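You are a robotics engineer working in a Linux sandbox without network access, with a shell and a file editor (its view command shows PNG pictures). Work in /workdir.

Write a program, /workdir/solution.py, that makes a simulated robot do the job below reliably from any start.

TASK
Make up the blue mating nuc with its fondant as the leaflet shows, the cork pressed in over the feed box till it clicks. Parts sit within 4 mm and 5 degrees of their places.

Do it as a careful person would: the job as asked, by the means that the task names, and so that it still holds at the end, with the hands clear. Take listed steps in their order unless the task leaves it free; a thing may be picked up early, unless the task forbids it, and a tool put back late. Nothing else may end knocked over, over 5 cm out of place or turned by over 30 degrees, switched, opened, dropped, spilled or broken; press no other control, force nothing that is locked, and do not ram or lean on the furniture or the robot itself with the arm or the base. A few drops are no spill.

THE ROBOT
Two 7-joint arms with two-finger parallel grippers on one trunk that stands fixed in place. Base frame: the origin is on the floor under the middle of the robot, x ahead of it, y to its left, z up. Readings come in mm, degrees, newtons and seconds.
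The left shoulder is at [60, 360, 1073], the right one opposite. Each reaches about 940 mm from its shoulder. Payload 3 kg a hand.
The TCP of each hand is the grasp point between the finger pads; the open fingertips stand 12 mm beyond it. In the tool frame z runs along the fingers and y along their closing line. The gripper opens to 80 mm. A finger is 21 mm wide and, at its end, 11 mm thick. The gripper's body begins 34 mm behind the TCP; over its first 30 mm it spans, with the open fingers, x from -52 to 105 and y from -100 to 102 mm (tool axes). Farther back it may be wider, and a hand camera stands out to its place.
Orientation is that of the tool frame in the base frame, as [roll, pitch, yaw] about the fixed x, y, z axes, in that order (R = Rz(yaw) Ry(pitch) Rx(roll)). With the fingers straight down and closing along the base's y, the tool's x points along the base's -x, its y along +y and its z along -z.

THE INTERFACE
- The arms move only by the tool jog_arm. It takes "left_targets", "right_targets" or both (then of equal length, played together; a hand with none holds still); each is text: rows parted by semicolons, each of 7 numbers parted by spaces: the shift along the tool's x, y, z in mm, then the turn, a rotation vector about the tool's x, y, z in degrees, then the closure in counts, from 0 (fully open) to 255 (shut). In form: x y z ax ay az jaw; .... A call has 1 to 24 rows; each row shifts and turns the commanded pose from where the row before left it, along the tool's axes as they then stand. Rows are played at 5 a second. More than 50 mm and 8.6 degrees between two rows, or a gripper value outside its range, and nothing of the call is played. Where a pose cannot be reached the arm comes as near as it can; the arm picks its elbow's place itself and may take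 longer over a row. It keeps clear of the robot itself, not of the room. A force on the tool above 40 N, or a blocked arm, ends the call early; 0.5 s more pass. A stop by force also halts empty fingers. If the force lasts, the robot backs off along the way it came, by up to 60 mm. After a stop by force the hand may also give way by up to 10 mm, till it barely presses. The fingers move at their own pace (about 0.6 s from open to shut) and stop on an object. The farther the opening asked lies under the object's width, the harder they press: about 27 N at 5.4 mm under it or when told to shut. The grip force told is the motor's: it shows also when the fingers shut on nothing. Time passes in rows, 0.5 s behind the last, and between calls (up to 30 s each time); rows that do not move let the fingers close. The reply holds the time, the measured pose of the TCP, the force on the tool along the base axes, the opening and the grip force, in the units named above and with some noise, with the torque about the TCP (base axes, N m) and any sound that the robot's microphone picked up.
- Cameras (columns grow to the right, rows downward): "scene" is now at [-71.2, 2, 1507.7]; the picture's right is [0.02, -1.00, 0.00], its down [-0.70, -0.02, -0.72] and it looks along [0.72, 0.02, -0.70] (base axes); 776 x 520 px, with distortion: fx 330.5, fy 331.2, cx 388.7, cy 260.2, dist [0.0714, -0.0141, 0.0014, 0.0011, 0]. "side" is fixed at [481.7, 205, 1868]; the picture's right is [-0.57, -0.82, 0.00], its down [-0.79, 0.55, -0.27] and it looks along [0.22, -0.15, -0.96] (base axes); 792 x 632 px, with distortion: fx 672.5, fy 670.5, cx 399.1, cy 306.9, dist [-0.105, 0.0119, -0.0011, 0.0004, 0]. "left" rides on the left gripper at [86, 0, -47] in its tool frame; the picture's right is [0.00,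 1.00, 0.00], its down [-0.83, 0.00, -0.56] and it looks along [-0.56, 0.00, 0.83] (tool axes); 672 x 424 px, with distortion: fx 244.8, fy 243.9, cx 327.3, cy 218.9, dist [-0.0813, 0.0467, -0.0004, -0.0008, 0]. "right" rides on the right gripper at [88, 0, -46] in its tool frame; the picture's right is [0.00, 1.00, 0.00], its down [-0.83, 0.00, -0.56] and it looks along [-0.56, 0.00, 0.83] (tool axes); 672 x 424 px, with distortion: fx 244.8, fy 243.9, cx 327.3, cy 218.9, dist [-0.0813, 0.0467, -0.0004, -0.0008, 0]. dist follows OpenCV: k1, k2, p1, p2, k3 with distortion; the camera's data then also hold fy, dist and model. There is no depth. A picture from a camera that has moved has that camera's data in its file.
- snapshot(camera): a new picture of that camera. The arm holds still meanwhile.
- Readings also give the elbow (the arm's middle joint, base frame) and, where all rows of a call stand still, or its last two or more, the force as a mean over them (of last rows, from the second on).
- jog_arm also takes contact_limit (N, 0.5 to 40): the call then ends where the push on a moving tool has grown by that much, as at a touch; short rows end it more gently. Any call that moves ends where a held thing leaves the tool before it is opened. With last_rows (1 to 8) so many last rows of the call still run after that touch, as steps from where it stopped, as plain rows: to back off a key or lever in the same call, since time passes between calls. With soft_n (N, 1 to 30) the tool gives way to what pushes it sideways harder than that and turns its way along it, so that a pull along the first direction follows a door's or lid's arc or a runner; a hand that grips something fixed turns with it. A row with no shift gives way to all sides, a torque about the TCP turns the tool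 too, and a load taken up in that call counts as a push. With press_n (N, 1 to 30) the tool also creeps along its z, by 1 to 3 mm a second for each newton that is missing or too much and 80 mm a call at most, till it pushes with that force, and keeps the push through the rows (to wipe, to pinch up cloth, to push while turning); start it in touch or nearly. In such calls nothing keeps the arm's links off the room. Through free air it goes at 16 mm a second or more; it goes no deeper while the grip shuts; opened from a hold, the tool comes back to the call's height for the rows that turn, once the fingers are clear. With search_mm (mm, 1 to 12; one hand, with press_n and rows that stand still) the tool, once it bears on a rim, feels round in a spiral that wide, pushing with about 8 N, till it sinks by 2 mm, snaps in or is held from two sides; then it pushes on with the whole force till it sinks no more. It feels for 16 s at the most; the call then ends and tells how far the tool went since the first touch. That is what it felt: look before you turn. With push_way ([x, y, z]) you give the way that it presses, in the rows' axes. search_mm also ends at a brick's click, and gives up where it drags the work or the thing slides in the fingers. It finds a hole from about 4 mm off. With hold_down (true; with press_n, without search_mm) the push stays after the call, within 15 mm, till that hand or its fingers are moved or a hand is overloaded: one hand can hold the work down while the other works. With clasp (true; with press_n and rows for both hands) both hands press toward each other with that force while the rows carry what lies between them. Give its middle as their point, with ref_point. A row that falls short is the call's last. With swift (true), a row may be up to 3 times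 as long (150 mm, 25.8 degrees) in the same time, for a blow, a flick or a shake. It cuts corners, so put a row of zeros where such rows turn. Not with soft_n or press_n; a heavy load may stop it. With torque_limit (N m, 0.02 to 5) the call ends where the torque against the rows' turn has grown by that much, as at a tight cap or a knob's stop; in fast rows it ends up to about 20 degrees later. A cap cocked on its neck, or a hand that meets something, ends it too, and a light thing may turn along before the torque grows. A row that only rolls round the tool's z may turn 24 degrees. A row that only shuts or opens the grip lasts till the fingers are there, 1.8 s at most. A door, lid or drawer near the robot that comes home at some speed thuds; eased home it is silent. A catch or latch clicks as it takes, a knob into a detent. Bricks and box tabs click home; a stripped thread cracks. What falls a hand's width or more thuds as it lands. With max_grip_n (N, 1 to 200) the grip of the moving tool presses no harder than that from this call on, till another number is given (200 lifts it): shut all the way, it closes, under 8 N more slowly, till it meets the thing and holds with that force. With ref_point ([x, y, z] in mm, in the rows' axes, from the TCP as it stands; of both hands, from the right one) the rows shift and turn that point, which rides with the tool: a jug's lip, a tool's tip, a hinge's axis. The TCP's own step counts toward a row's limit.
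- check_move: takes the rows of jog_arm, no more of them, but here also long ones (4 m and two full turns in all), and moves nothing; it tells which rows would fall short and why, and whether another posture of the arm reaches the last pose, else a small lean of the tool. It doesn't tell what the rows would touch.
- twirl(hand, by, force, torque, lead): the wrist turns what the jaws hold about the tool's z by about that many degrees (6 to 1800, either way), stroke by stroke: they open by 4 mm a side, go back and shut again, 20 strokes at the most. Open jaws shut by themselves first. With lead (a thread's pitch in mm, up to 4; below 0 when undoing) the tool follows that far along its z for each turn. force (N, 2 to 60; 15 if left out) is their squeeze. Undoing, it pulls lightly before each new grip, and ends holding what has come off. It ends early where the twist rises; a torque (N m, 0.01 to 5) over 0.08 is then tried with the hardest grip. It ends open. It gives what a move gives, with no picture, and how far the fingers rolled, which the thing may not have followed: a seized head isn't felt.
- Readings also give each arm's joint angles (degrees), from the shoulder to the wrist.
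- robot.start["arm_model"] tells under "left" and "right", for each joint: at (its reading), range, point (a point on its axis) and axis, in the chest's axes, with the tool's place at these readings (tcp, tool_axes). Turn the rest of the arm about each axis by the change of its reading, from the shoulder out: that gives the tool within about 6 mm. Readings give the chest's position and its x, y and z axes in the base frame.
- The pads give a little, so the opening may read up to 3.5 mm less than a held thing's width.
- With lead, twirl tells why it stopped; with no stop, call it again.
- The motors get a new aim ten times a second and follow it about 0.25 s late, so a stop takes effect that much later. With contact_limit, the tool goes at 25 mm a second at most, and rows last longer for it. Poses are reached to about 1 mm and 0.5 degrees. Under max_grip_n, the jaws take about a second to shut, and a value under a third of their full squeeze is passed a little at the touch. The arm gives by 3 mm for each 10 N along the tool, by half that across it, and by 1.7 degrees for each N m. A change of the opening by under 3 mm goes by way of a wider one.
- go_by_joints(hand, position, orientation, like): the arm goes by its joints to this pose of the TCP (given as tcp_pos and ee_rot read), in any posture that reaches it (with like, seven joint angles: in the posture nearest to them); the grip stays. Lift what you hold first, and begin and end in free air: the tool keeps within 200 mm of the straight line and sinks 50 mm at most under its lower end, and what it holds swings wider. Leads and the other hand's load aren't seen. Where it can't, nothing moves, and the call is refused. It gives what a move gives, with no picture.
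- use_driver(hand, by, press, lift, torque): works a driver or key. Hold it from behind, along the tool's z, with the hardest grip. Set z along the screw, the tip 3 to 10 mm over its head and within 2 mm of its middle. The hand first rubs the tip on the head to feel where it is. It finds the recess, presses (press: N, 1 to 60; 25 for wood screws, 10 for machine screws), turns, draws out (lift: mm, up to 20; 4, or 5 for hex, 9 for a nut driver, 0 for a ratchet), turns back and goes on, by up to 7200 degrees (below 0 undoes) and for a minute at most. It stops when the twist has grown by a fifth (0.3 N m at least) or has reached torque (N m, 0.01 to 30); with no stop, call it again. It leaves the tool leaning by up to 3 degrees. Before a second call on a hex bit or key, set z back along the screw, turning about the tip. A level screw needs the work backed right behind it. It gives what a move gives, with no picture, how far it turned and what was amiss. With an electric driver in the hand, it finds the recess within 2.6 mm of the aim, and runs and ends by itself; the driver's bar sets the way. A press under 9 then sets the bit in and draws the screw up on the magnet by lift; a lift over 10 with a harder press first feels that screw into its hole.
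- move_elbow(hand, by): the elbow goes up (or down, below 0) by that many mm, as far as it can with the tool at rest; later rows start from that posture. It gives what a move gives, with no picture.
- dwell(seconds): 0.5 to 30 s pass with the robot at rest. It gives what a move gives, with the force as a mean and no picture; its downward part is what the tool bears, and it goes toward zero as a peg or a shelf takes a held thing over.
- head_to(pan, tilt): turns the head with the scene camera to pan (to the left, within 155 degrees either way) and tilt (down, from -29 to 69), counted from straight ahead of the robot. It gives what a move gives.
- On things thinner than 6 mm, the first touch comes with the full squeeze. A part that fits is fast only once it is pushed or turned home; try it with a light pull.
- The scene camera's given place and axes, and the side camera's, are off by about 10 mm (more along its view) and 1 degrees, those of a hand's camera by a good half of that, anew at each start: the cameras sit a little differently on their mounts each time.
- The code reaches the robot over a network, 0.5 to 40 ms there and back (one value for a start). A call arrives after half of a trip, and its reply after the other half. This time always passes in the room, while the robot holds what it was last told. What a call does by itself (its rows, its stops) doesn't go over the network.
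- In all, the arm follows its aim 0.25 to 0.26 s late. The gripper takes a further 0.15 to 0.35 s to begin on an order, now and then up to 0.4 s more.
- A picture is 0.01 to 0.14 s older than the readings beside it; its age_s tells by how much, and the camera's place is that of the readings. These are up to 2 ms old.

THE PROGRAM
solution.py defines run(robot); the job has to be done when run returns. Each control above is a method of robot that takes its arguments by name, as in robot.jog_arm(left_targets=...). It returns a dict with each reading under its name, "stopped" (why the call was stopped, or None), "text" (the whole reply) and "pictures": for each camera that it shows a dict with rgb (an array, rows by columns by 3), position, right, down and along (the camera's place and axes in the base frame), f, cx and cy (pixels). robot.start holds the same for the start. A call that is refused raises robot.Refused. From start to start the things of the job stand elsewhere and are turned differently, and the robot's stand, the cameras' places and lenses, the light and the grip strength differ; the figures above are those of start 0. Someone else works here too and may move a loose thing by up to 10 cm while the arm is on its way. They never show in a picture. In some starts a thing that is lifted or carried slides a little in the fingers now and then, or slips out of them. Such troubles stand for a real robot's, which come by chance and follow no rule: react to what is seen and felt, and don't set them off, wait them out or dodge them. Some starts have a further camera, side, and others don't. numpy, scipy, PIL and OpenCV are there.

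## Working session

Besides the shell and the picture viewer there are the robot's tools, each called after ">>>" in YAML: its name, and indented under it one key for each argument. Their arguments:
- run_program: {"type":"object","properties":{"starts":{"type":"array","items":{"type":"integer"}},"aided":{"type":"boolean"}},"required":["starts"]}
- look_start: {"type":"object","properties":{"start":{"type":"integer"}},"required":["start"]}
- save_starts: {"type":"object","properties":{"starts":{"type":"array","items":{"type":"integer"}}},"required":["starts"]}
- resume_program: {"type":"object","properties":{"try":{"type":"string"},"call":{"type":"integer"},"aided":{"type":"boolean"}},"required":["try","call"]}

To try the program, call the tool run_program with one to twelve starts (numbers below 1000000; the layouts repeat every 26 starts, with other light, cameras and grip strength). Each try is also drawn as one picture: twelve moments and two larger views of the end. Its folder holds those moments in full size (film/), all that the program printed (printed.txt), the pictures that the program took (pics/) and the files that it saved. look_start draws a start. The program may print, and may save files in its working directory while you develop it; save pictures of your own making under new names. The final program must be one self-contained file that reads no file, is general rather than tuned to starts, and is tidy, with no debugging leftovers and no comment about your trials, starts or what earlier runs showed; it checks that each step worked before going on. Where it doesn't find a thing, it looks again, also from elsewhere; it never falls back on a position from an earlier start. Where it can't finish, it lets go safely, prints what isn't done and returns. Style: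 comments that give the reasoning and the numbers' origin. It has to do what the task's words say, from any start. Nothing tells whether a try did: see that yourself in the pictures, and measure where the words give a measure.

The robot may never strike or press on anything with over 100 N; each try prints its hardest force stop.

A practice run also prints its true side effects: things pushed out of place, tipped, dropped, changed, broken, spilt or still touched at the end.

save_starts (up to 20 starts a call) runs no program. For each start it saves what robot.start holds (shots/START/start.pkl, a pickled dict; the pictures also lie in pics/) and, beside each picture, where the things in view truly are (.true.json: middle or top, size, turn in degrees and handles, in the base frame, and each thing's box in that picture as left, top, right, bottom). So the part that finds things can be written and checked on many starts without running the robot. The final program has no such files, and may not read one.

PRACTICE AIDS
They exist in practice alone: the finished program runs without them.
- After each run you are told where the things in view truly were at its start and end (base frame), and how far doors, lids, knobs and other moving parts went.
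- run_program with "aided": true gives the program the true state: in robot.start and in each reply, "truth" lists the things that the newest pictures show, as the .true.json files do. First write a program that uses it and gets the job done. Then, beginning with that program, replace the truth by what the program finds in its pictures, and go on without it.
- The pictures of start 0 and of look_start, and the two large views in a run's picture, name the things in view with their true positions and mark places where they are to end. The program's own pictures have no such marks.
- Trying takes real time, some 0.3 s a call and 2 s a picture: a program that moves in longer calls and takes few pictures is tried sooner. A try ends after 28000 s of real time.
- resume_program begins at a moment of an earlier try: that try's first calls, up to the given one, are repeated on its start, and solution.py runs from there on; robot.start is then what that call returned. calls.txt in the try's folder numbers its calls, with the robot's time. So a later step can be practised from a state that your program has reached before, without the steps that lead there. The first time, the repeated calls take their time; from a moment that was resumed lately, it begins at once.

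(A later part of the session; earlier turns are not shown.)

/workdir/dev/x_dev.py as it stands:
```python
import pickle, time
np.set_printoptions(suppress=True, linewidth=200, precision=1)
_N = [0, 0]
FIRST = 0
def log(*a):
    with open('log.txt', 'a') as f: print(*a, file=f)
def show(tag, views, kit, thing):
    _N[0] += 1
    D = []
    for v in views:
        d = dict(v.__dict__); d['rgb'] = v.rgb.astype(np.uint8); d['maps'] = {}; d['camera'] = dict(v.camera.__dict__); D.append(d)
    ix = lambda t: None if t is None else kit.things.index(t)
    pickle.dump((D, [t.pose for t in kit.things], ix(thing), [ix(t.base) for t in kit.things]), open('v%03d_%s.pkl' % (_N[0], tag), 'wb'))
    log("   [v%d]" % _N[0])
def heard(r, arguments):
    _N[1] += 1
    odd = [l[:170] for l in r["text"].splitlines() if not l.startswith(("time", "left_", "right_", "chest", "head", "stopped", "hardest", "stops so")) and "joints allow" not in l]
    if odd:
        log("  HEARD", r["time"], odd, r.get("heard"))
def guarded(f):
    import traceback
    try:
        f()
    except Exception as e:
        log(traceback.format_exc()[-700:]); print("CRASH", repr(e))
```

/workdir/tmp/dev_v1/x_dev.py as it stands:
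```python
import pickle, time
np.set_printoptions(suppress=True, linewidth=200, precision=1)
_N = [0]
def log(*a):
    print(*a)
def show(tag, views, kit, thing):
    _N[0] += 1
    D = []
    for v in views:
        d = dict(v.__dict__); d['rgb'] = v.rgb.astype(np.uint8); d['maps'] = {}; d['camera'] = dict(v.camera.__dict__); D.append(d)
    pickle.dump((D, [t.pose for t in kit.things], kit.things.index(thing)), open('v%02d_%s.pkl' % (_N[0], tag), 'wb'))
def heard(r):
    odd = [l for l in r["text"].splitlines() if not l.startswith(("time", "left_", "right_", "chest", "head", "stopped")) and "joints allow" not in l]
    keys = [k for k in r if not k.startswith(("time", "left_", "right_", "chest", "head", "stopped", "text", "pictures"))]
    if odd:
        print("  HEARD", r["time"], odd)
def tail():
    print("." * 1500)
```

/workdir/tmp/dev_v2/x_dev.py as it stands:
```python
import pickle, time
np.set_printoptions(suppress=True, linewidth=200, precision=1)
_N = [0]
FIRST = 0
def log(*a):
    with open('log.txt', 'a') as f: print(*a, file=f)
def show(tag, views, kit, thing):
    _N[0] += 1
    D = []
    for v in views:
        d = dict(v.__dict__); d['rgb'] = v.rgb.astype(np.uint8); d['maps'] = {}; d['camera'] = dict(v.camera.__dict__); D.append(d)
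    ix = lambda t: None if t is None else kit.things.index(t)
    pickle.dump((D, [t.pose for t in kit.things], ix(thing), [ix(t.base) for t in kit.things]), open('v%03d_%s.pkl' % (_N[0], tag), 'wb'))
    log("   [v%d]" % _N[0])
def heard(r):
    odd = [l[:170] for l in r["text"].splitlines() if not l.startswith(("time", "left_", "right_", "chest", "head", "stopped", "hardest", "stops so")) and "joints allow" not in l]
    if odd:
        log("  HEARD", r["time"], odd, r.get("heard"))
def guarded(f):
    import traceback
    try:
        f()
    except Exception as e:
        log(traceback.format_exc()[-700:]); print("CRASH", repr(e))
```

View /workdir/runs/046_start235/film.png

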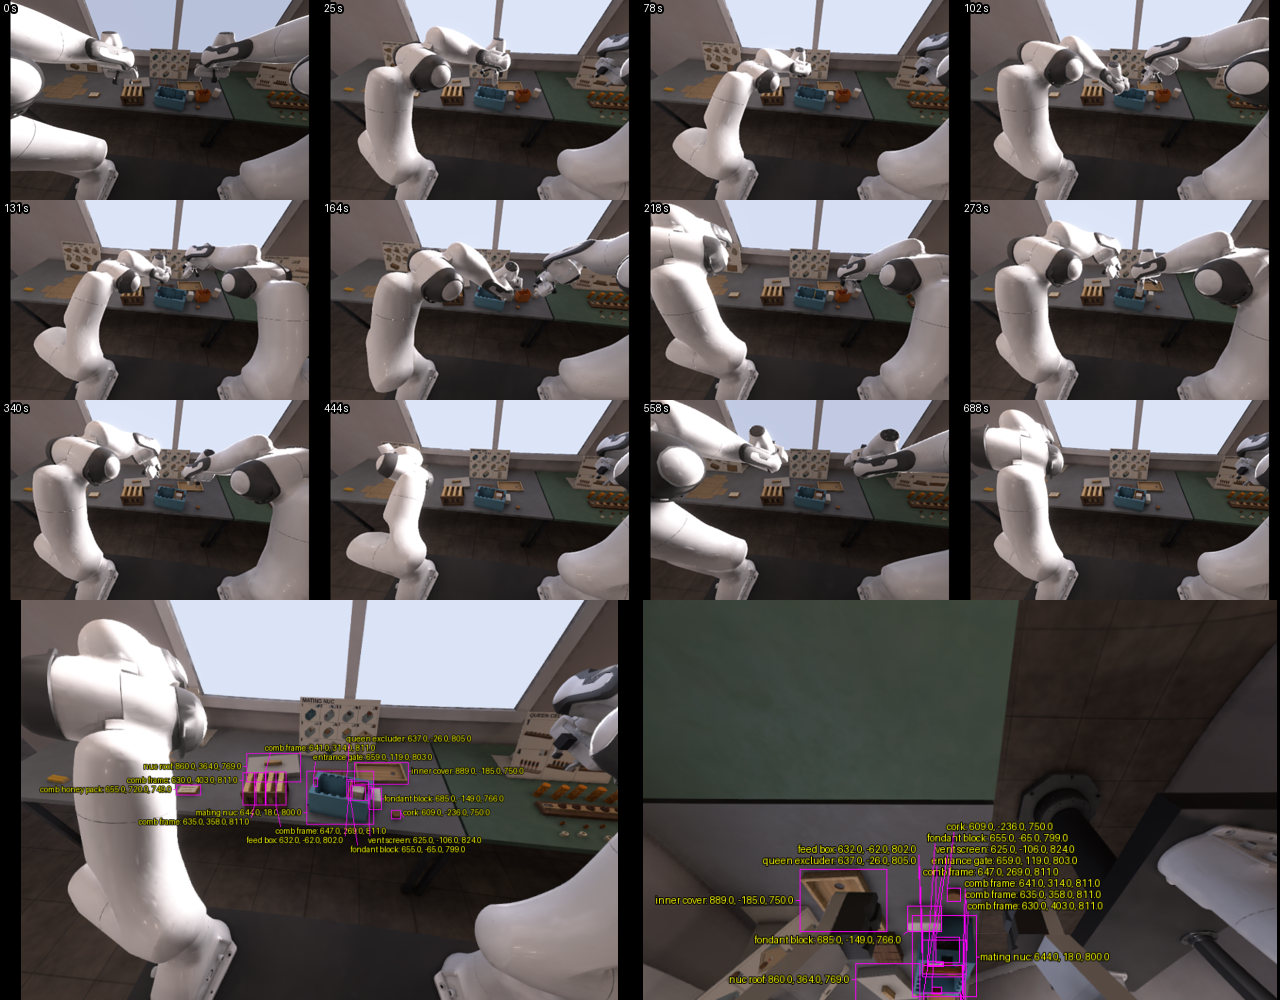

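```bash
cd /workdir; wc -l dev/p*.py dev/x_dev.py; cat dev/p7_job.py | head -520
```

```text
    13 dev/p0_head.py
   210 dev/p1_geom.py
   220 dev/p2_parts.py
   336 dev/p3_vision.py
   249 dev/p4_robot.py
   162 dev/p5_find.py
   126 dev/p5b_fallen.py
   173 dev/p6_plan.py
   696 dev/p7_job.py
    25 dev/x_dev.py
  2210 total
# ---------------------------------------------------------------------------
# The job
# ---------------------------------------------------------------------------
class Step:
    """A part and its seat in the frame of its host.

    mouths are the heights over the seat at which it enters an opening, and play is how far from
    the seat it can come to rest. It is let go over the point beside the seat that is given as entry,
    and the opened fingers leave by way of parting; both are in the axes of the seat.
    beneath are the steps of loose parts that this one will hide.
    """

    def __init__(self, thing, host, local, mouths, play=1.5, entry=(0, 0), parting=(0, 0), beneath=()):
        self.thing, self.host, self.local, self.mouths, self.play = thing, host, local, mouths, play
        self.aside, self.parting, self.beneath = shift(*entry), np.array(parting), beneath

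    @property
    def seat(self):
        return self.host.pose @ self.local

    @property
    def entry(self):
        return self.seat @ self.aside

    @property
    def goal(self):
        """The seat, the way round that the part lies."""
        return self.thing.nearest_twin(self.seat, self.thing.pose)

    def miss(self):
        return self.thing.shape.apart(self.thing.pose, self.goal)

    def within_sliding(self):
        """Whether the part lies level on its seat, or so near it that the fingertips can slide it there."""
        off = six_of(inverse(self.goal) @ self.thing.pose)
        level = abs(off[2]) < 3.5 and norm(off[3:5]) < 4
        return level and abs(off[5]) < 20 and norm(off[:2]) < (55 if self.thing.presses else 4)

    def fulfilled(self):
        """Whether the part sits within the 4 mm and 5 degrees that the task allows, less a margin for the cameras."""
        middle = shift(*self.thing.shape.middle)
        off = six_of(inverse(self.goal @ middle) @ self.thing.pose @ middle)
        return norm(off[:3]) < 3.6 and (norm(off[3:]) < 4.5 or self.thing.shape is CORK)


def parking(thing, local, **details):
    """The step that puts a plate or a frame into one of its berths."""
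    return Step(thing, thing.holder, local, [thing.holder.shape.size[2] - local[2, 3]], **details)


class Job:
    def __init__(self, robot):
        self.rig, self.kit = Rig(robot), Kit()
        self.survey = []  # the latest pictures of the whole bench
        self.fresh = False  # whether nothing has been moved since they were taken
        self.shunned = set()  # grips that have failed
        self.held = None  # the plan of the part that is in a hand
        self.doubts = {}  # what to report about parts that are in place but perhaps not quite right

    # -- Moving about --------------------------------------------------------
    def route(self, arm, goal, load):
        """The way to goal over the top of everything; load are the corners of a held thing in the tool frame."""
        way = [arm.aim, goal]
        if norm((arm.coordinates(arm.aim) - arm.coordinates(goal))[3:]) > 30:
            # Far out there is no reach to spare for turning the hand, so it turns nearer in.
            way[1:1] = [arm.drawn_in(end, 720) for end in way]
            # Leaning by over 52 degrees, it would sweep through poses that the wrist cannot take, so it turns while straight.
            if max(end[2, 2] for end in way) > -0.61:
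                way[2:2] = [tool(end[:3, 3], arm.coordinates(end)[5]) for end in way[1:3]]
        # A load that is turned over on the way may hang lower there than at either end.
        hang = min((load @ pose[2, :3]).min(initial=0) for pose in arm.path(way, 45))
        return [raised(pose, max(0.0, self.kit.cruise - pose[2, 3] - min(hang, (HAND @ pose[2, :3]).min()))) for pose in way]

    def travel(self, arm, goal, load=np.zeros((0, 3)), make_way=True):
        """Go to goal by that route, with the other arm out of the way, and check that the hand got there."""
        outline = np.vstack([HAND, load])
        # The forearms lead back to their own shoulders, so the arms are clear while the hands keep their order along y.
        mine = arm.sign * goal[1, 3] - np.linalg.norm((outline @ goal[:3, :3].T)[:, :2], axis=1).max()
        if make_way and mine < (arm.sign * apply(arm.other.pose, HAND)[:, 1]).max() + 50:
            self.stand_aside(arm.other)
        for _ in range(3):
            if norm((arm.aim - arm.pose)[:3, 3]) > 3:
                arm.aim = arm.pose  # each push leaves the two apart by what the arm gave
            if arm.twisted:
                arm.go(raised(self.route(arm, goal, load)[0], 70), rest=2)  # going by the joints, the hand may sink 50 mm
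                arm.untwist()
            if not arm.go(*self.route(arm, goal, load), goal, rest=2):
                raise Trouble("the part slipped out" if len(load) and not arm.holding else "the arm was stopped")
            log("  at", arm.side, self.rig.last["time"], arm.coordinates(goal).round(), np.round(arm.reading("joint angles")))  # dev
            arm.tidy_elbow()
            off = six_of(inverse(goal) @ arm.pose)
            if norm(off[:3]) < 10 and norm(off[3:]) < 4:
                return
            log("  short", off, arm.reading("joint angles"))  # dev
            # The shoulder may have run into its stop, from which it is freed close in.
            aloft = self.route(arm, goal, load)[0]
            arm.go(aloft, arm.drawn_in(aloft, 480), rest=2)
            arm.tidy_elbow()
        raise Trouble("the arm does not get there")

    def stand_aside(self, arm):
        self.travel(arm, tool([620, 660 * arm.sign, 1060], -90 * arm.sign), make_way=False)

    def look_from(self, arm, eye, yaw, lean):
        self.travel(arm, arm.eased(camera_at(np.array(eye, float), yaw, lean)))
        return arm.snapshot()

    def watch(self, arm, step):
        """Put the arm's camera beside the seat, low enough to see under the hand that works there."""
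        seat = step.seat
        yaw = -90 * arm.sign + (heading(self.kit.nuc.pose) + 45) % 90 - 45  # square to the nuc, from the arm's own side
        back = -turn(z=yaw)[:3, 0]
        # The watching fingers reach 105 mm ahead of their camera; that leaves 85 between the hands.
        eye = seat[:3, 3] + back * (190 + max(100, ((apply(arm.other.pose, HAND) - seat[:3, 3]) @ back).max()))
        eye[2] = max(seat[2, 3] + step.mouths[0] + step.thing.shape.size[2] + 45, self.kit.cruise + 60)
        self.travel(arm, arm.eased(camera_at(eye, yaw, -30)), make_way=False)

    # -- Taking stock --------------------------------------------------------
    def overview(self):
        """From 460 mm up, a picture in front of each shoulder shows all of the bench within reach."""
        return [self.look_from(arm, [700, 280 * arm.sign, TABLE + 460], 180, 34) for arm in self.rig.arms]

    def other_views(self):
        """Nearer pictures, from places that see past whatever hid a thing from the overview."""
        places = (600, 120, 25), (780, 400, 34), (600, 480, 25), (780, 100, 34)
        for (x, y, lean), arm in itertools.product(places, self.rig.arms):
            yield self.look_from(arm, [x, y * arm.sign, TABLE + 360], 180, lean)

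    def views_round(self, arm, point):
        """Three pictures of a place from 300 mm over the bench, or 180 over a high place, each from another side."""
        over = shift(point[0], point[1], max(TABLE + 300, point[2] + 180))
        # Beyond the shoulder's line the wrist does not turn so far, and the three sides turn outward with the arm.
        outward = max(0.0, np.degrees(np.arctan2(arm.sign * point[1] - 360, point[0] - 150))) * arm.sign
        self.stand_aside(arm.other)
        return [self.look_from(arm, apply(over @ turn(z=outward), eye), outward + yaw, lean)
                for eye, yaw, lean in (([40, 0, 0], 180, 25), ([0, 80 * arm.sign, 0], -90 * arm.sign, 0), ([-80, 0, 0], 0, 0))]

    def calibrate(self):
        """Find the nuc, and measure on it how the cameras sit."""
        nuc = self.kit.nuc
        self.survey = self.overview()
        for view in self.survey:
            view.camera.grey = view.bench_colour()
        for view in itertools.chain(self.survey, self.other_views()):
            # Before this the edges are a few pixels off, so a lower credit has to do.
            pose, worth = find(self.kit, nuc, [view], None)
            log("nuc", pose is not None and six_of(pose), round(worth, 2))  # dev
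            if worth > 0.4:
                close = [view for arm in self.rig.arms for view in self.views_round(arm, pose[:3, 3])]
                pose = calibrate(close, NUC, pose)
                # Its outline is the same end for end; only now do its notches and slots tell which end is which.
                pose = calibrate(close, NUC, max(pose, pose @ turn(z=180), key=lambda way: support(close, NUC, way)))
                log("cal", six_of(pose), [six_of(a.camera.error) for a in self.rig.arms], min(support([v], NUC, pose) for v in close))  # dev
                if min(support([view], NUC, pose) for view in close) > 0.7:
                    nuc.pose = pose
                    return
        raise Trouble("the nuc is not to be seen")

    def take_stock(self):
        """Find in the survey everything that is not yet built in."""
        kit = self.kit
        last = {thing: thing.pose for thing in kit.things if not thing.placed}
        for thing in kit.things[1:]:
            if not thing.placed:
                thing.pose = thing.base = None
        for thing, pose in last.items():
            if thing.astray is None and not self.seek(thing, self.survey, pose) and not thing.grips and pose is not None:
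                thing.pose = pose  # hidden as it may be, it is still in the way
        if NUC.apart(kit.nuc.pose, last[kit.nuc]) < 5:
            kit.relocate(kit.nuc, last[kit.nuc])  # it has not moved, and close views placed it better
        self.fresh = True
        show("stock", self.survey, kit, kit.nuc)  # dev

    def resurvey(self):
        self.survey = self.overview()
        self.take_stock()

    def seek(self, thing, views, last=None):
        kit = self.kit
        pose, worth = find(kit, thing, views, last)
        log("  found", thing.name, pose is not None and six_of(pose)[[0, 1, 5]], round(worth, 2))  # dev
        if worth > SEEN:
            kit.relocate(thing, pose)
        for held in kit.known:
            if held.base is None and (berth := berth_of(held, held.pose)) is not None:
                held.base = held.holder
                if held is not thing:
                    held.pose = fit_in_berth(views, held, berth, kit.around(held))
        return worth > SEEN

    def search(self, *things):
        """Look from elsewhere for those of the things that the survey did not show."""
        views = self.other_views()
        while missing := [thing for thing in things if thing.pose is None]:
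            if (view := next(views, None)) is None:
                raise Trouble(f"the {missing[0].name} is not to be seen")
            for thing in missing:
                self.seek(thing, [view])

    def track_down(self, step):
        """Find a part that is astray: look from all round at the likeliest place, till close views bear it out."""
        kit, thing, views, looked = self.kit, step.thing, list(self.survey), []
        places = [thing.astray + way for way in ([0, 0, 0], [0, 170, 0], [0, -170, 0], [150, 0, 0])]

        def new(place):
            return all(norm((place - spot)[:2]) > 90 for spot in looked)

        for _ in range(5):
            thing.pose, worth = find_fallen(kit, thing, views)
            log("  fallen", thing.pose is not None and (apply(thing.pose, thing.shape.middle), thing.pose[2, :3] * 100), round(worth, 2))  # dev
            if looked:
                # A part that fell into its seat shows too little there for that search.
                pose, seated = pose_near_seat(kit, thing, step.entry, step.play, views[2:])
                if seated > max(worth, 0.4) and np.any(tints(views, thing, pose, kit.around(thing)) > 0.5):
                    thing.pose, worth = pose, seated
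            if worth > 0.4:
                outline = apply(thing.pose, corners([thing.shape.bounds]))
                places.insert(0, np.r_[outline.mean(0)[:2], outline[:, 2].max()])
                if worth > SEEN - 0.05 and not new(places[0]):
                    show("fallen", views, kit, thing)  # dev
                    if step.within_sliding():
                        thing.base, thing.astray = step.host, None
                    return
            for place in itertools.islice(filter(new, places), 1):
                looked.append(place)
                views += self.views_round(self.rig.arms[int(place[1] < 0)], place)
        thing.pose = None
        raise Lost(f"the {thing.name} has fallen and is not to be seen")

    # -- Taking a part -------------------------------------------------------
    def stance(self, thing):
        """The pose in which a thing is gripped: the fingers straighten a plate that leans in its slot."""
        return upright(thing.pose) if thing.base is self.kit.block else thing.pose

    def planner(self, thing, start=None):
        """A planner for the thing as it lies, or as it would stand upright at start."""
        grips = thing.grips + (thing.spare_grips if start is None and thing.astray is not None else [])
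        start = self.stance(thing) if start is None else start
        return Planner(self.rig.arms, self.kit, thing, start, [grip for grip in grips if grip not in self.shunned])

    def confirm(self, thing, view):
        """Check in a close view that a thing and its neighbours are where they were, and note its exact pose."""
        kit = self.kit
        # The hand that takes a plate sees it edge-on, so there the block has to tell.
        anchor = kit.block if thing.base is kit.block else thing
        show("take", [view], kit, thing)  # dev
        # One view does not place a fallen part better than those from all round did.
        if not in_place(kit, anchor, [view], 0 if thing.astray is None else 3) or shifted(kit, anchor, [view]):
            if thing.astray is None and not thing.placed:
                self.seek(anchor, [view])  # a close view may tell more than the next survey
            raise Trouble(f"the {anchor.name} is not where it was")
        for other in kit.known:
            near = other.base is None and norm((other.pose - thing.pose)[:2, 3]) < 300
            if near and not self.fresh and gone(kit, other, view):
                raise Trouble(f"the {other.name} is not where it was")

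    def approach(self, arm, thing, grip):
        """Bring the hand to 45 mm over a grip on the thing, looking from cruising height and from there."""
        def standoff():
            across = (self.stance(thing) @ grip.hold)[:3, 1]
            way = UP - across * across[2]  # along the faces that it pinches, which slant on a thing that leans
            return shift(*45 * way / norm(way)) @ self.stance(thing) @ grip.take

        self.travel(arm, raised(standoff(), max(5, self.kit.cruise - thing.pose[2, 3] - 45)))
        self.confirm(thing, arm.snapshot())
        # The plan took the elbow to be up; hanging sideways, it brings the forearm down on what stands between.
        if not forearm_free(arm, self.stance(thing) @ grip.take, self.kit.around(thing), 20, arm.elbow):
            arm.raise_elbow()
            if not forearm_free(arm, self.stance(thing) @ grip.take, self.kit.around(thing), 8, arm.elbow):
                raise Trouble("there is no room for the forearm")
        if not arm.go(standoff(), step=25, rest=2):
            raise Trouble("the arm was stopped")
        self.confirm(thing, arm.snapshot())
        self.fresh = False

    def grasp(self, plan, pose):
        """Feel in from close by and shut the fingers on a thing that has that pose."""
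        arm, goal = plan.arm, pose @ plan.grip.take
        if arm.shift_to(goal, step=5, contact_limit=5):
            arm.settle(goal)
        elif (goal - arm.pose)[:3, 3] @ goal[:3, 2] > 3:
            raise Trouble("the fingers met something")
        arm.set_opening(0)
        log(" grip", arm.width, plan.grip.width, arm.reading("grasp_force"), arm.reading("ft_force"))  # dev
        # The pads give by up to 3.5 mm; a grip that has yet to swing in line reads wider.
        if not arm.holding or not -4 < arm.width - plan.grip.width < 5:
            raise Trouble("the fingers missed it")

    def take(self, plan):
        thing, arm = plan.thing, plan.arm
        log(" plan", arm.side, arm.coordinates(self.stance(thing) @ plan.grip.take), "open", plan.opening, "price", round(plan.price, 1))  # dev
        arm.opening = plan.opening
        self.shunned.add(plan.grip)
        self.approach(arm, thing, plan.grip)
        plan.origin = self.stance(thing)
        self.grasp(plan, plan.origin)
        self.held, thing.pose, thing.base = plan, None, None
        if not (arm.go(raised(arm.aim, 30), step=10) and arm.holding):
            raise Trouble("it did not come up")
        self.shunned.discard(plan.grip)

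    def hand_over(self, giver, pose, step):
        """Pick a part up as it lies and hold it out to the other hand, which takes it by its top. Gives that hand's plan."""
        kit, thing, arm = self.kit, giver.thing, giver.arm.other
        places = list(itertools.islice(free_places(kit, thing, thing.pose, self.survey), 40)) or [upright(thing.pose)]
        self.take(giver)
        self.stand_aside(arm)
        self.carry(giver, pose)
        for measured in (False, True):
            if not (taker := plan_taking_over(kit, giver, pose, step.entry)):
                raise Trouble(f"the other hand does not get at the {thing.name}")
            arm.opening = taker.opening
            log(" taker", arm.side, arm.coordinates(pose @ taker.grip.take), "price", round(taker.price, 1))  # dev
            self.travel(arm, pose @ taker.grip.take @ shift(z=-150), make_way=False)
            if not giver.arm.holding:
                raise Trouble("the part slipped out")
            if not measured:
                views = [giver.arm.snapshot(), arm.snapshot()]
                pose = pose_in_hand(kit, thing, giver.arm.pose, giver.grip, views)
                giver.grip = Grip(giver.grip.take, inverse(pose) @ giver.arm.pose, giver.grip.width, 0)
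                thing.pose = pose; show("pass", views, kit, thing); thing.pose = None  # dev
        try:
            arm.go(pose @ taker.grip.take @ shift(z=-35), step=25, rest=2)
            self.grasp(taker, pose)
            taker.origin = min(places, key=lambda place: arm.strain(place @ taker.grip.hold))
            self.held, arm = taker, giver.arm
        finally:
            # Whichever hand is not to keep it lets go and draws straight back.
            arm.set_opening(min(80, arm.width + RELEASE))
            arm.go(arm.aim @ shift(z=-160), step=25, rest=2)
        return taker

    def slide(self, thing, goal, arm, press):
        """Drag a thing to goal with the fingertips pressed on it: the rubber holds it better than its floor does."""
        log(" slide", arm.side, six_of(inverse(thing.pose) @ goal)[[0, 1, 5]], arm.coordinates(thing.pose @ press.take))  # dev
        arm.opening = press.width
        if thing.placed:
            self.travel(arm, raised(thing.pose @ press.take, 30))
        else:
            self.approach(arm, thing, press)  # out on the bench, someone may have moved it
        touch = thing.pose @ press.take
        arm.settle(raised(touch, 12))
        if arm.go(raised(arm.aim, -18), step=1.5, contact_limit=2):
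            raise Trouble(f"the {thing.name} is not where it was")
        # The bench holds nearly as well as the rubber, which creeps there unless it presses hard and moves briskly.
        force, pace = (7, 1.3) if thing.placed else (14, 12)
        push = {"press_n": force, "push_way": list(-arm.aim[2, :3])}
        arm.go(rest=4, **push)
        end = upright(goal) @ inverse(upright(thing.pose)) @ arm.aim
        end[2, 3] = arm.aim[2, 3]
        arm.go(end, step=pace, rest=3, **push)
        arm.go(raised(arm.aim, 8), step=4, rest=0)
        arm.go(raised(arm.aim, 60), step=20, rest=2)
        self.kit.relocate(thing, goal)
        self.fresh = False

    def draw_nearer(self, step, price):
        """Slide a lid that has that price to a place where it is easy to take, or at least easier. False if there is none.

        If it is out of reach and no single slide cures that, a short one toward the robot makes a start.
        """
        kit, thing = self.kit, step.thing
        others, angles = kit.around(thing), (180, 155, 205, 130, 230, 105, 255, 80, 280)
        slides = list(itertools.product((9, price - 4), range(30, 160, 20), angles))
        if price == np.inf:
            slides += [(None, 30, angle) for angle in angles[:5]]
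        for limit, length, angle in slides:
            way = turn(z=angle)[:3, 0]
            poses = [shift(*way * part) @ thing.pose for part in range(10, length + 1, 10)]
            # It may start close to a neighbour, but not come closer.
            margin = min(10, room(thing.pose, thing.shape.boxes, others))
            if all(room(pose, thing.shape.boxes, others) > margin for pose in poses):
                helps = limit is None or self.planner(thing, poses[-1]).to(step.entry, limit)
                if helps and (means := plan_slide(self.rig.arms, kit, thing, poses[-1])):
                    self.slide(thing, poses[-1], *means)
                    return True
        return False

    def relay(self, step):
        """Set the part down where a hand can take it on to its seat. False if there is no such place."""
        thing, planner = step.thing, self.planner(step.thing)
        if thing.holder or planner.prices.min() == np.inf:
            return False
        for place in itertools.islice(free_places(self.kit, thing, thing.pose, self.survey), 60):
            if (plan := planner.to(place, 25)) and self.planner(thing, place).to(step.entry, 12):
                log(" relay", six_of(place))  # dev
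                self.take(plan)
                self.set_down(plan, place @ plan.twin)
                return True
        return False

    def free_vent(self):
        """The tall excluder keeps the hand from the vent beside it, so it moves over to the block's far slot.

        There its top has 7 mm of play, and the hand needs that too: the parting finger tips it outward.
        """
        kit = self.kit
        far = max(kit.excluder.berths, key=lambda berth: norm((kit.block.pose @ berth - kit.vent.pose)[:3, 3]))
        self.accomplish(parking(kit.excluder, far, parting=(np.sign(far[0, 3]) * 8, 0)))

    # -- Putting it down -----------------------------------------------------
    def carry(self, plan, pose):
        self.travel(plan.arm, pose @ inverse(plan.hold), apply(plan.hold, corners([plan.thing.shape.bounds])))

    def let_go(self, plan, pose, parting=(0, 0, 0)):
        arm = plan.arm
        arm.set_opening(plan.grip.width + RELEASE)
        self.held, plan.thing.pose = None, pose
        if pose[2, 2] > 0.995:
            plan.thing.astray = None
        if any(parting):
            arm.go(shift(*parting) @ arm.aim, step=2, rest=3)
        arm.go(raised(arm.aim, 60), step=20, rest=2)

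    def set_down(self, plan, pose):
        """Lower a held thing to pose or till it touches, and leave it there."""
        self.carry(plan, raised(pose, 25))
        down = pose @ inverse(plan.hold)
        last = headroom(down, hand_boxes(plan.grip.width + RELEASE), self.kit.around())
        plan.arm.shift_to(raised(down, last or -1), step=3, contact_limit=3)
        self.let_go(plan, pose)

    def put_back(self, plan):
        """Return a held part to where it came from, else to a free place, else to whatever lies under the hand."""
        arm = plan.arm
        if (berth := berth_of(plan.thing, plan.origin)) is not None:
            plan.twin = inverse(berth) @ plan.thing.nearest_twin(berth, plan.origin)
            with contextlib.suppress(Trouble):
                self.insert(plan, parking(plan.thing, inverse(plan.thing.holder.pose) @ berth))
        # Hanging in line with the pads, it may not reach as far as the hand did when it rolled to take it.
        places = itertools.chain([plan.origin], free_places(self.kit, plan.thing, plan.origin, self.survey))
        reached = (place for place in places if carrying_strain(self.kit, plan.thing, arm, place, inverse(plan.hold)) < np.inf)
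        for _ in range(3):
            if self.held and arm.holding and (place := next(reached, None)) is not None:
                with contextlib.suppress(Trouble):
                    self.set_down(plan, place)
        if self.held and arm.holding:
            arm.go(raised(arm.aim, TABLE - arm.aim[2, 3]), step=3, contact_limit=3)

    def free_hands(self):
        if self.held and self.held.arm.holding:
            self.put_back(self.held)
        if self.held:
            self.held.thing.lose(self.held.arm.pose[:3, 3])
            self.held = None
        for arm in self.rig.arms:
            if arm.opening == 0:
                arm.set_opening(min(80, arm.width + RELEASE))

    def measure(self, plan, step):
        """See with both cameras where the host stands and how the part hangs in the fingers."""
        kit, arm, thing = self.kit, plan.arm, step.thing
        views = [arm.snapshot(), arm.other.snapshot()]
        thing.pose = pose_in_hand(kit, thing, arm.pose, plan.grip, views)
        plan.hold = inverse(arm.pose) @ thing.pose
        # Cover and roof hide the rim, which is what places the nuc best.
        found = in_place(kit, step.host, views, 4 if thing in kit.lids else 0)
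        show("hold", views, kit, thing)  # dev
        thing.pose = None
        if not found:
            raise Trouble(f"the {step.host.name} is not where it was")

    def lower(self, plan, step, offset):
        """Ease the part into its seat, as far as the fingers have room. False if it caught on a rim."""
        arm, foot = plan.arm, plan.hold[:3, 3]
        seated = step.entry @ shift(*offset) @ plan.twin @ inverse(plan.hold)
        last = headroom(seated, hand_boxes(plan.grip.width + RELEASE), self.kit.around())
        # A part that has slid in the fingers touches down early. Well under the last rim, that is taken for its floor.
        low_enough = seated[2, 3] + last + (np.clip(step.mouths[-1] - 4, 3, 12) if step.mouths[-1] else 12)
        for mouth in step.mouths:
            # It stops 3 mm over each opening that it enters or is let fall into, to line up.
            over = max(mouth + 3, last)
            if not arm.shift_to(raised(seated, over), foot, step=5, contact_limit=10):
                return arm.pose[2, 3] < low_enough
            arm.settle(raised(seated, over), foot, (0.45, 0.7, 1.2), step.seat[:3, :3])
            if over > last and not arm.go(raised(arm.aim, max(-7, last - over)), step=1.5, contact_limit=4):
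                return arm.pose[2, 3] < low_enough
        left = arm.pose[2, 3] - seated[2, 3] - last
        if left < 10 or arm.go(raised(arm.aim, 8 - left), step=5, contact_limit=12):
            left = arm.pose[2, 3] - seated[2, 3] - (last or -2)
            if left > 1:
                arm.go(raised(arm.aim, -left), step=1.5, contact_limit=3)
        log("  down", round(last, 1), apply(inverse(step.entry), (arm.pose @ plan.hold)[:3, 3]), arm.reading("ft_force"), arm.width)  # dev
        return arm.pose[2, 3] < low_enough

    def insert(self, plan, step):
        arm = plan.arm

        def over():
            return raised(step.entry @ plan.twin, step.mouths[0] + 20)

        self.carry(plan, over())
        self.watch(arm.other, step)
        # Should it catch although freshly measured, it is tried a little to each side.
        for offset in ((0, 0), (0, 0), (0.8, 0), (-0.8, 0), (0, 1.2), (0, -1.2), (1.6, 0), (-1.6, 0)):
            if arm.holding:
                self.measure(plan, step)
            down = arm.holding and self.lower(plan, step, offset)
            if not arm.holding:
                raise Trouble("the part slipped out")
            if down:
                self.let_go(plan, step.entry @ plan.twin, step.seat[:3, :2] @ step.parting)
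                return
            arm.shift_to(over() @ inverse(plan.hold), step=15, rest=2)
        raise Trouble("it does not go in")

    def press(self, step):
        """Push the cork home with the shut fingertips: with 15 N, or up to 30 N while no click has been heard."""
        arm = self.rig.nearest(step.seat)
        touch = tool(apply(step.seat, [0, 0, CORK.bounds[1, 2]]), arm.coordinates(arm.aim)[5]) @ shift(z=-TIP)
        arm.opening = 0
        self.travel(arm, raised(touch, 40))
        arm.settle(raised(touch, 10))
        arm.go(raised(arm.aim, -14), step=1.5, contact_limit=3)
        # The arm gives 3 mm for each 10 N, so each step adds about 5 N.
        while arm.reading("ft_force")[2] < (15 if self.rig.latched else 30) and arm.aim[2, 3] > touch[2, 3] - 18:
            if not arm.go(raised(arm.aim, -2), rest=2):
                break
        log("  pressed", round(arm.pose[2, 3] - touch[2, 3], 1), arm.reading("ft_force"), self.rig.latched)  # dev
        proud = arm.pose[2, 3] - touch[2, 3] > 2
```

```bash
cd /workdir; sed -n 520,700p dev/p7_job.py; cat dev/x_dev.py
```

```text
        proud = arm.pose[2, 3] - touch[2, 3] > 2
        arm.go(raised(touch, 60), step=20, rest=2)
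        arm.set_opening(40)
        if proud and not self.rig.latched:
            step.thing.lose(touch[:3, 3])  # it may be the wrong way up
            raise Trouble("the cork does not go home")
        self.watch(arm.other, step)

    # -- Checking ------------------------------------------------------------
    def inspect(self, step):
        """See where the part has come to rest: by the hand over it and the watching one, else from all round."""
        kit, thing, worth = self.kit, step.thing, 0.0
        arm = self.rig.nearest(thing.pose)
        if norm((arm.pose - thing.pose)[:3, 3]) < 260:
            views = [arm.snapshot(), arm.other.snapshot()]
            pose, worth = pose_near_seat(kit, thing, upright(thing.pose), step.play, views)
        if worth < 0.35:
            log("  unsure", round(worth, 2))  # dev
            views = self.views_round(arm, thing.pose[:3, 3])
            pose, worth = pose_near_seat(kit, thing, upright(thing.pose), step.play, views)
        thing.pose, thing.base = pose, step.host if pose[2, 3] < step.seat[2, 3] + 4 else None
        log(" placed", six_of(inverse(step.goal @ shift(*thing.shape.middle)) @ pose @ shift(*thing.shape.middle)), round(worth, 2))  # dev
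        show("done", views, kit, thing)  # dev
        # No rim guides the cover, so it could lie anywhere along the nuc.
        if worth < 0.3 or (thing is kit.cover and shifted(kit, thing, views)):
            thing.lose(pose[:3, 3])
            raise Trouble(f"the {thing.name} is not to be seen at its seat")

    def draw_straight(self, step):
        """Pinch the cover's rim and draw it to its place, without lifting it. Gives the arm, or None if neither gets at it."""
        if not (plan := self.planner(step.thing).to(step.goal)):
            return None
        arm = plan.arm
        arm.opening = plan.opening
        self.approach(arm, step.thing, plan.grip)
        self.grasp(plan, step.thing.pose)
        arm.shift_to(step.goal @ plan.grip.take, step=2, rest=2)
        arm.settle(step.goal @ plan.grip.take)
        self.kit.relocate(step.thing, step.goal)
        self.let_go(plan, step.thing.pose)
        return arm

    def push_straight(self, step):
        """Slide a fondant block to its place by its top, where alone there is room. Gives the arm, or None."""
        arm, press = plan_slide(self.rig.arms, self.kit, step.thing, step.goal) or (None, None)
        if arm:
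            self.slide(step.thing, step.goal, arm, press)
        return arm

    def align(self, step):
        """Move a part that lies loose on its seat till its corners are within 2 mm of their places."""
        straighten = self.draw_straight if step.thing is self.kit.cover else self.push_straight
        for tries in range(4):
            if step.miss() < (2 if tries < 2 else 3) or not (arm := straighten(step)):
                break
            self.watch(arm.other, step)
            self.inspect(step)

    # -- The steps -----------------------------------------------------------
    def bring(self, step):
        """Take the part to its seat; False if it was only moved to where that will be easier."""
        kit, thing = self.kit, step.thing
        self.search(thing)
        planner = self.planner(thing)
        plan = planner.to(step.entry, 60)
        if not plan and thing is kit.vent and thing.base is kit.excluder.base is kit.block:
            self.free_vent()
            plan = self.planner(thing).to(step.entry)
        price = plan.price if plan else np.inf
        on_bench = abs(thing.pose[2, 3] - TABLE) < 3 and thing.pose[2, 2] > 0.995
        if price > 13 and thing in kit.lids and on_bench and planner.prices.min() > 8 and self.draw_nearer(step, price):
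            return False
        if price > 14 and thing.astray is not None and (handover := plan_handover(kit, planner, step.entry)):
            plan = self.hand_over(*handover, step)
        elif price > 20 and self.relay(step):
            return False
        elif plan:
            self.take(plan)
        else:
            self.shunned.clear()  # they deserve another try if there is nothing else
            raise Trouble(f"no hand gets at the {thing.name}")
        if thing is kit.cork:
            self.rig.latched = False  # any click before this came from something else
        self.insert(plan, step)
        return True

    def attempt(self, step):
        thing = step.thing
        self.search(step.host)
        if thing.astray is not None:
            self.track_down(step)
        elif thing is self.kit.cork and thing.placed:
            thing.pose = step.seat  # it has gone wherever the cover went
        if not (thing.placed or self.bring(step)):
            self.resurvey()
            return False
        self.inspect(step)
        if thing.base is step.host and step.play > 3:
            self.align(step)
        if thing is self.kit.cork and thing.placed and not self.rig.latched:
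            self.press(step)
            self.inspect(step)
        return thing.base is step.host

    def accomplish(self, step):
        """Try till the part sits. After any trouble the hands are emptied and the whole bench is looked over again."""
        thing, troubles, troubled, last = step.thing, [], False, step.seat
        for tries in range(10):
            last = last if thing.pose is None else thing.pose
            try:
                if troubled:
                    self.free_hands()
                    if len(troubles) >= 3 and not thing.placed and thing.astray is None:
                        thing.lose(last[:3, 3])  # it may have been knocked over, and only seem to stand
                    self.resurvey()
                    troubled = False
                if tries and thing.pose is not None and thing.astray is None and not thing.placed:
                    for earlier in step.beneath:  # whatever the last try did may have shifted them
                        self.accomplish(earlier)
                if self.attempt(step):
                    return
            except Trouble as trouble:
                log("TROUBLE", thing.name, trouble, "t", self.rig.last["time"])  # dev
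                troubles.append(trouble)
                troubled = True
        raise Lost(troubles[-1] if troubled else f"the {thing.name} does not stay on its seat")

    def steps(self):
        """The leaflet's steps in their order."""
        kit, nuc = self.kit, self.kit.nuc
        yield Step(kit.gate, nuc, shift(GATE_X, 0, 8), [112])
        yield Step(kit.vent, nuc, shift(VENT_X, 0, 50), [70])
        yield Step(kit.excluder, nuc, shift(EXCLUDER_X, 0, FLOOR), [RIM - FLOOR])
        yield Step(kit.feed_box, nuc, shift(FEED_X, 0, FLOOR), [RIM - FLOOR])
        # Only in the middle of the feed box can the fingers follow a block down. The second has
        # to fall the last 35 mm beside the first and may jostle it, so that is looked at again.
        first = Step(kit.fondant[0], nuc, shift(FEED_X, 23.5, 16), [RIM - 16], 9, (0, -23.5))
        yield first
        yield Step(kit.fondant[1], nuc, shift(FEED_X, -23.5, 16), [RIM - 16], 9, (0, -1))
        yield first
        for frame, x in zip(kit.frames, FRAME_XS[::-1]):
            yield Step(frame, nuc, shift(x, 0, 25), [95, 11])
        cover = Step(kit.cover, nuc, shift(z=RIM), [0], 9)
        # Nothing but friction holds the cover while the cork is pressed, so it is looked at again.
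        closing = cover, Step(kit.cork, kit.cover, shift(HOLE_X, 0, 0), [5]), cover
        yield from closing
        yield Step(kit.roof, nuc, shift(z=111), [30, 9], 3, beneath=closing)

    def build(self):
        self.calibrate()
        self.take_stock()
        with contextlib.suppress(Trouble):  # what stays hidden may show once other parts are out of the way
            self.search(*self.kit.things)
        for step in itertools.islice(self.steps(), FIRST, None):
            log("STEP", step.thing.name, "t", self.rig.last["time"])  # dev
            self.accomplish(step)
            self.doubts.pop(step.thing, None)
            if step.thing.placed and not step.fulfilled():
                self.doubts[step.thing] = f"The {step.thing.name} may sit more than 4 mm or 5 degrees from its place."
            elif step.thing is self.kit.cork and not self.rig.latched:
                self.doubts[step.thing] = "The cork was pressed in, but no click was heard."

    def run(self):
        faults = Trouble, Lost, self.rig.robot.Refused
        try:
            self.build()
        except faults as fault:
            print(f"Stopped: {fault}.")
        for tidy in (self.free_hands, *(functools.partial(self.stand_aside, arm) for arm in self.rig.arms)):
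            with contextlib.suppress(*faults):
                tidy()
        undone = [thing.name for thing in self.kit.things if thing.grips and not thing.placed]
        print(f"Not in place: {', '.join(undone)}." if undone else "The nuc is made up.", *self.doubts.values())


def run(robot):
    guarded(Job(robot).run)  # dev
import pickle, time
np.set_printoptions(suppress=True, linewidth=200, precision=1)
_N = [0, 0]
FIRST = 0
def log(*a):
    with open('log.txt', 'a') as f: print(*a, file=f)
def show(tag, views, kit, thing):
    _N[0] += 1
    D = []
    for v in views:
        d = dict(v.__dict__); d['rgb'] = v.rgb.astype(np.uint8); d['maps'] = {}; d['camera'] = dict(v.camera.__dict__); D.append(d)
    ix = lambda t: None if t is None else kit.things.index(t)
    pickle.dump((D, [t.pose for t in kit.things], ix(thing), [ix(t.base) for t in kit.things]), open('v%03d_%s.pkl' % (_N[0], tag), 'wb'))
    log("   [v%d]" % _N[0])
def heard(r, arguments):
    _N[1] += 1
    odd = [l[:170] for l in r["text"].splitlines() if not l.startswith(("time", "left_", "right_", "chest", "head", "stopped", "hardest", "stops so")) and "joints allow" not in l]
    if odd:
        log("  HEARD", r["time"], odd, r.get("heard"))
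def guarded(f):
    import traceback
    try:
        f()
    except Exception as e:
        log(traceback.format_exc()[-700:]); print("CRASH", repr(e))
```

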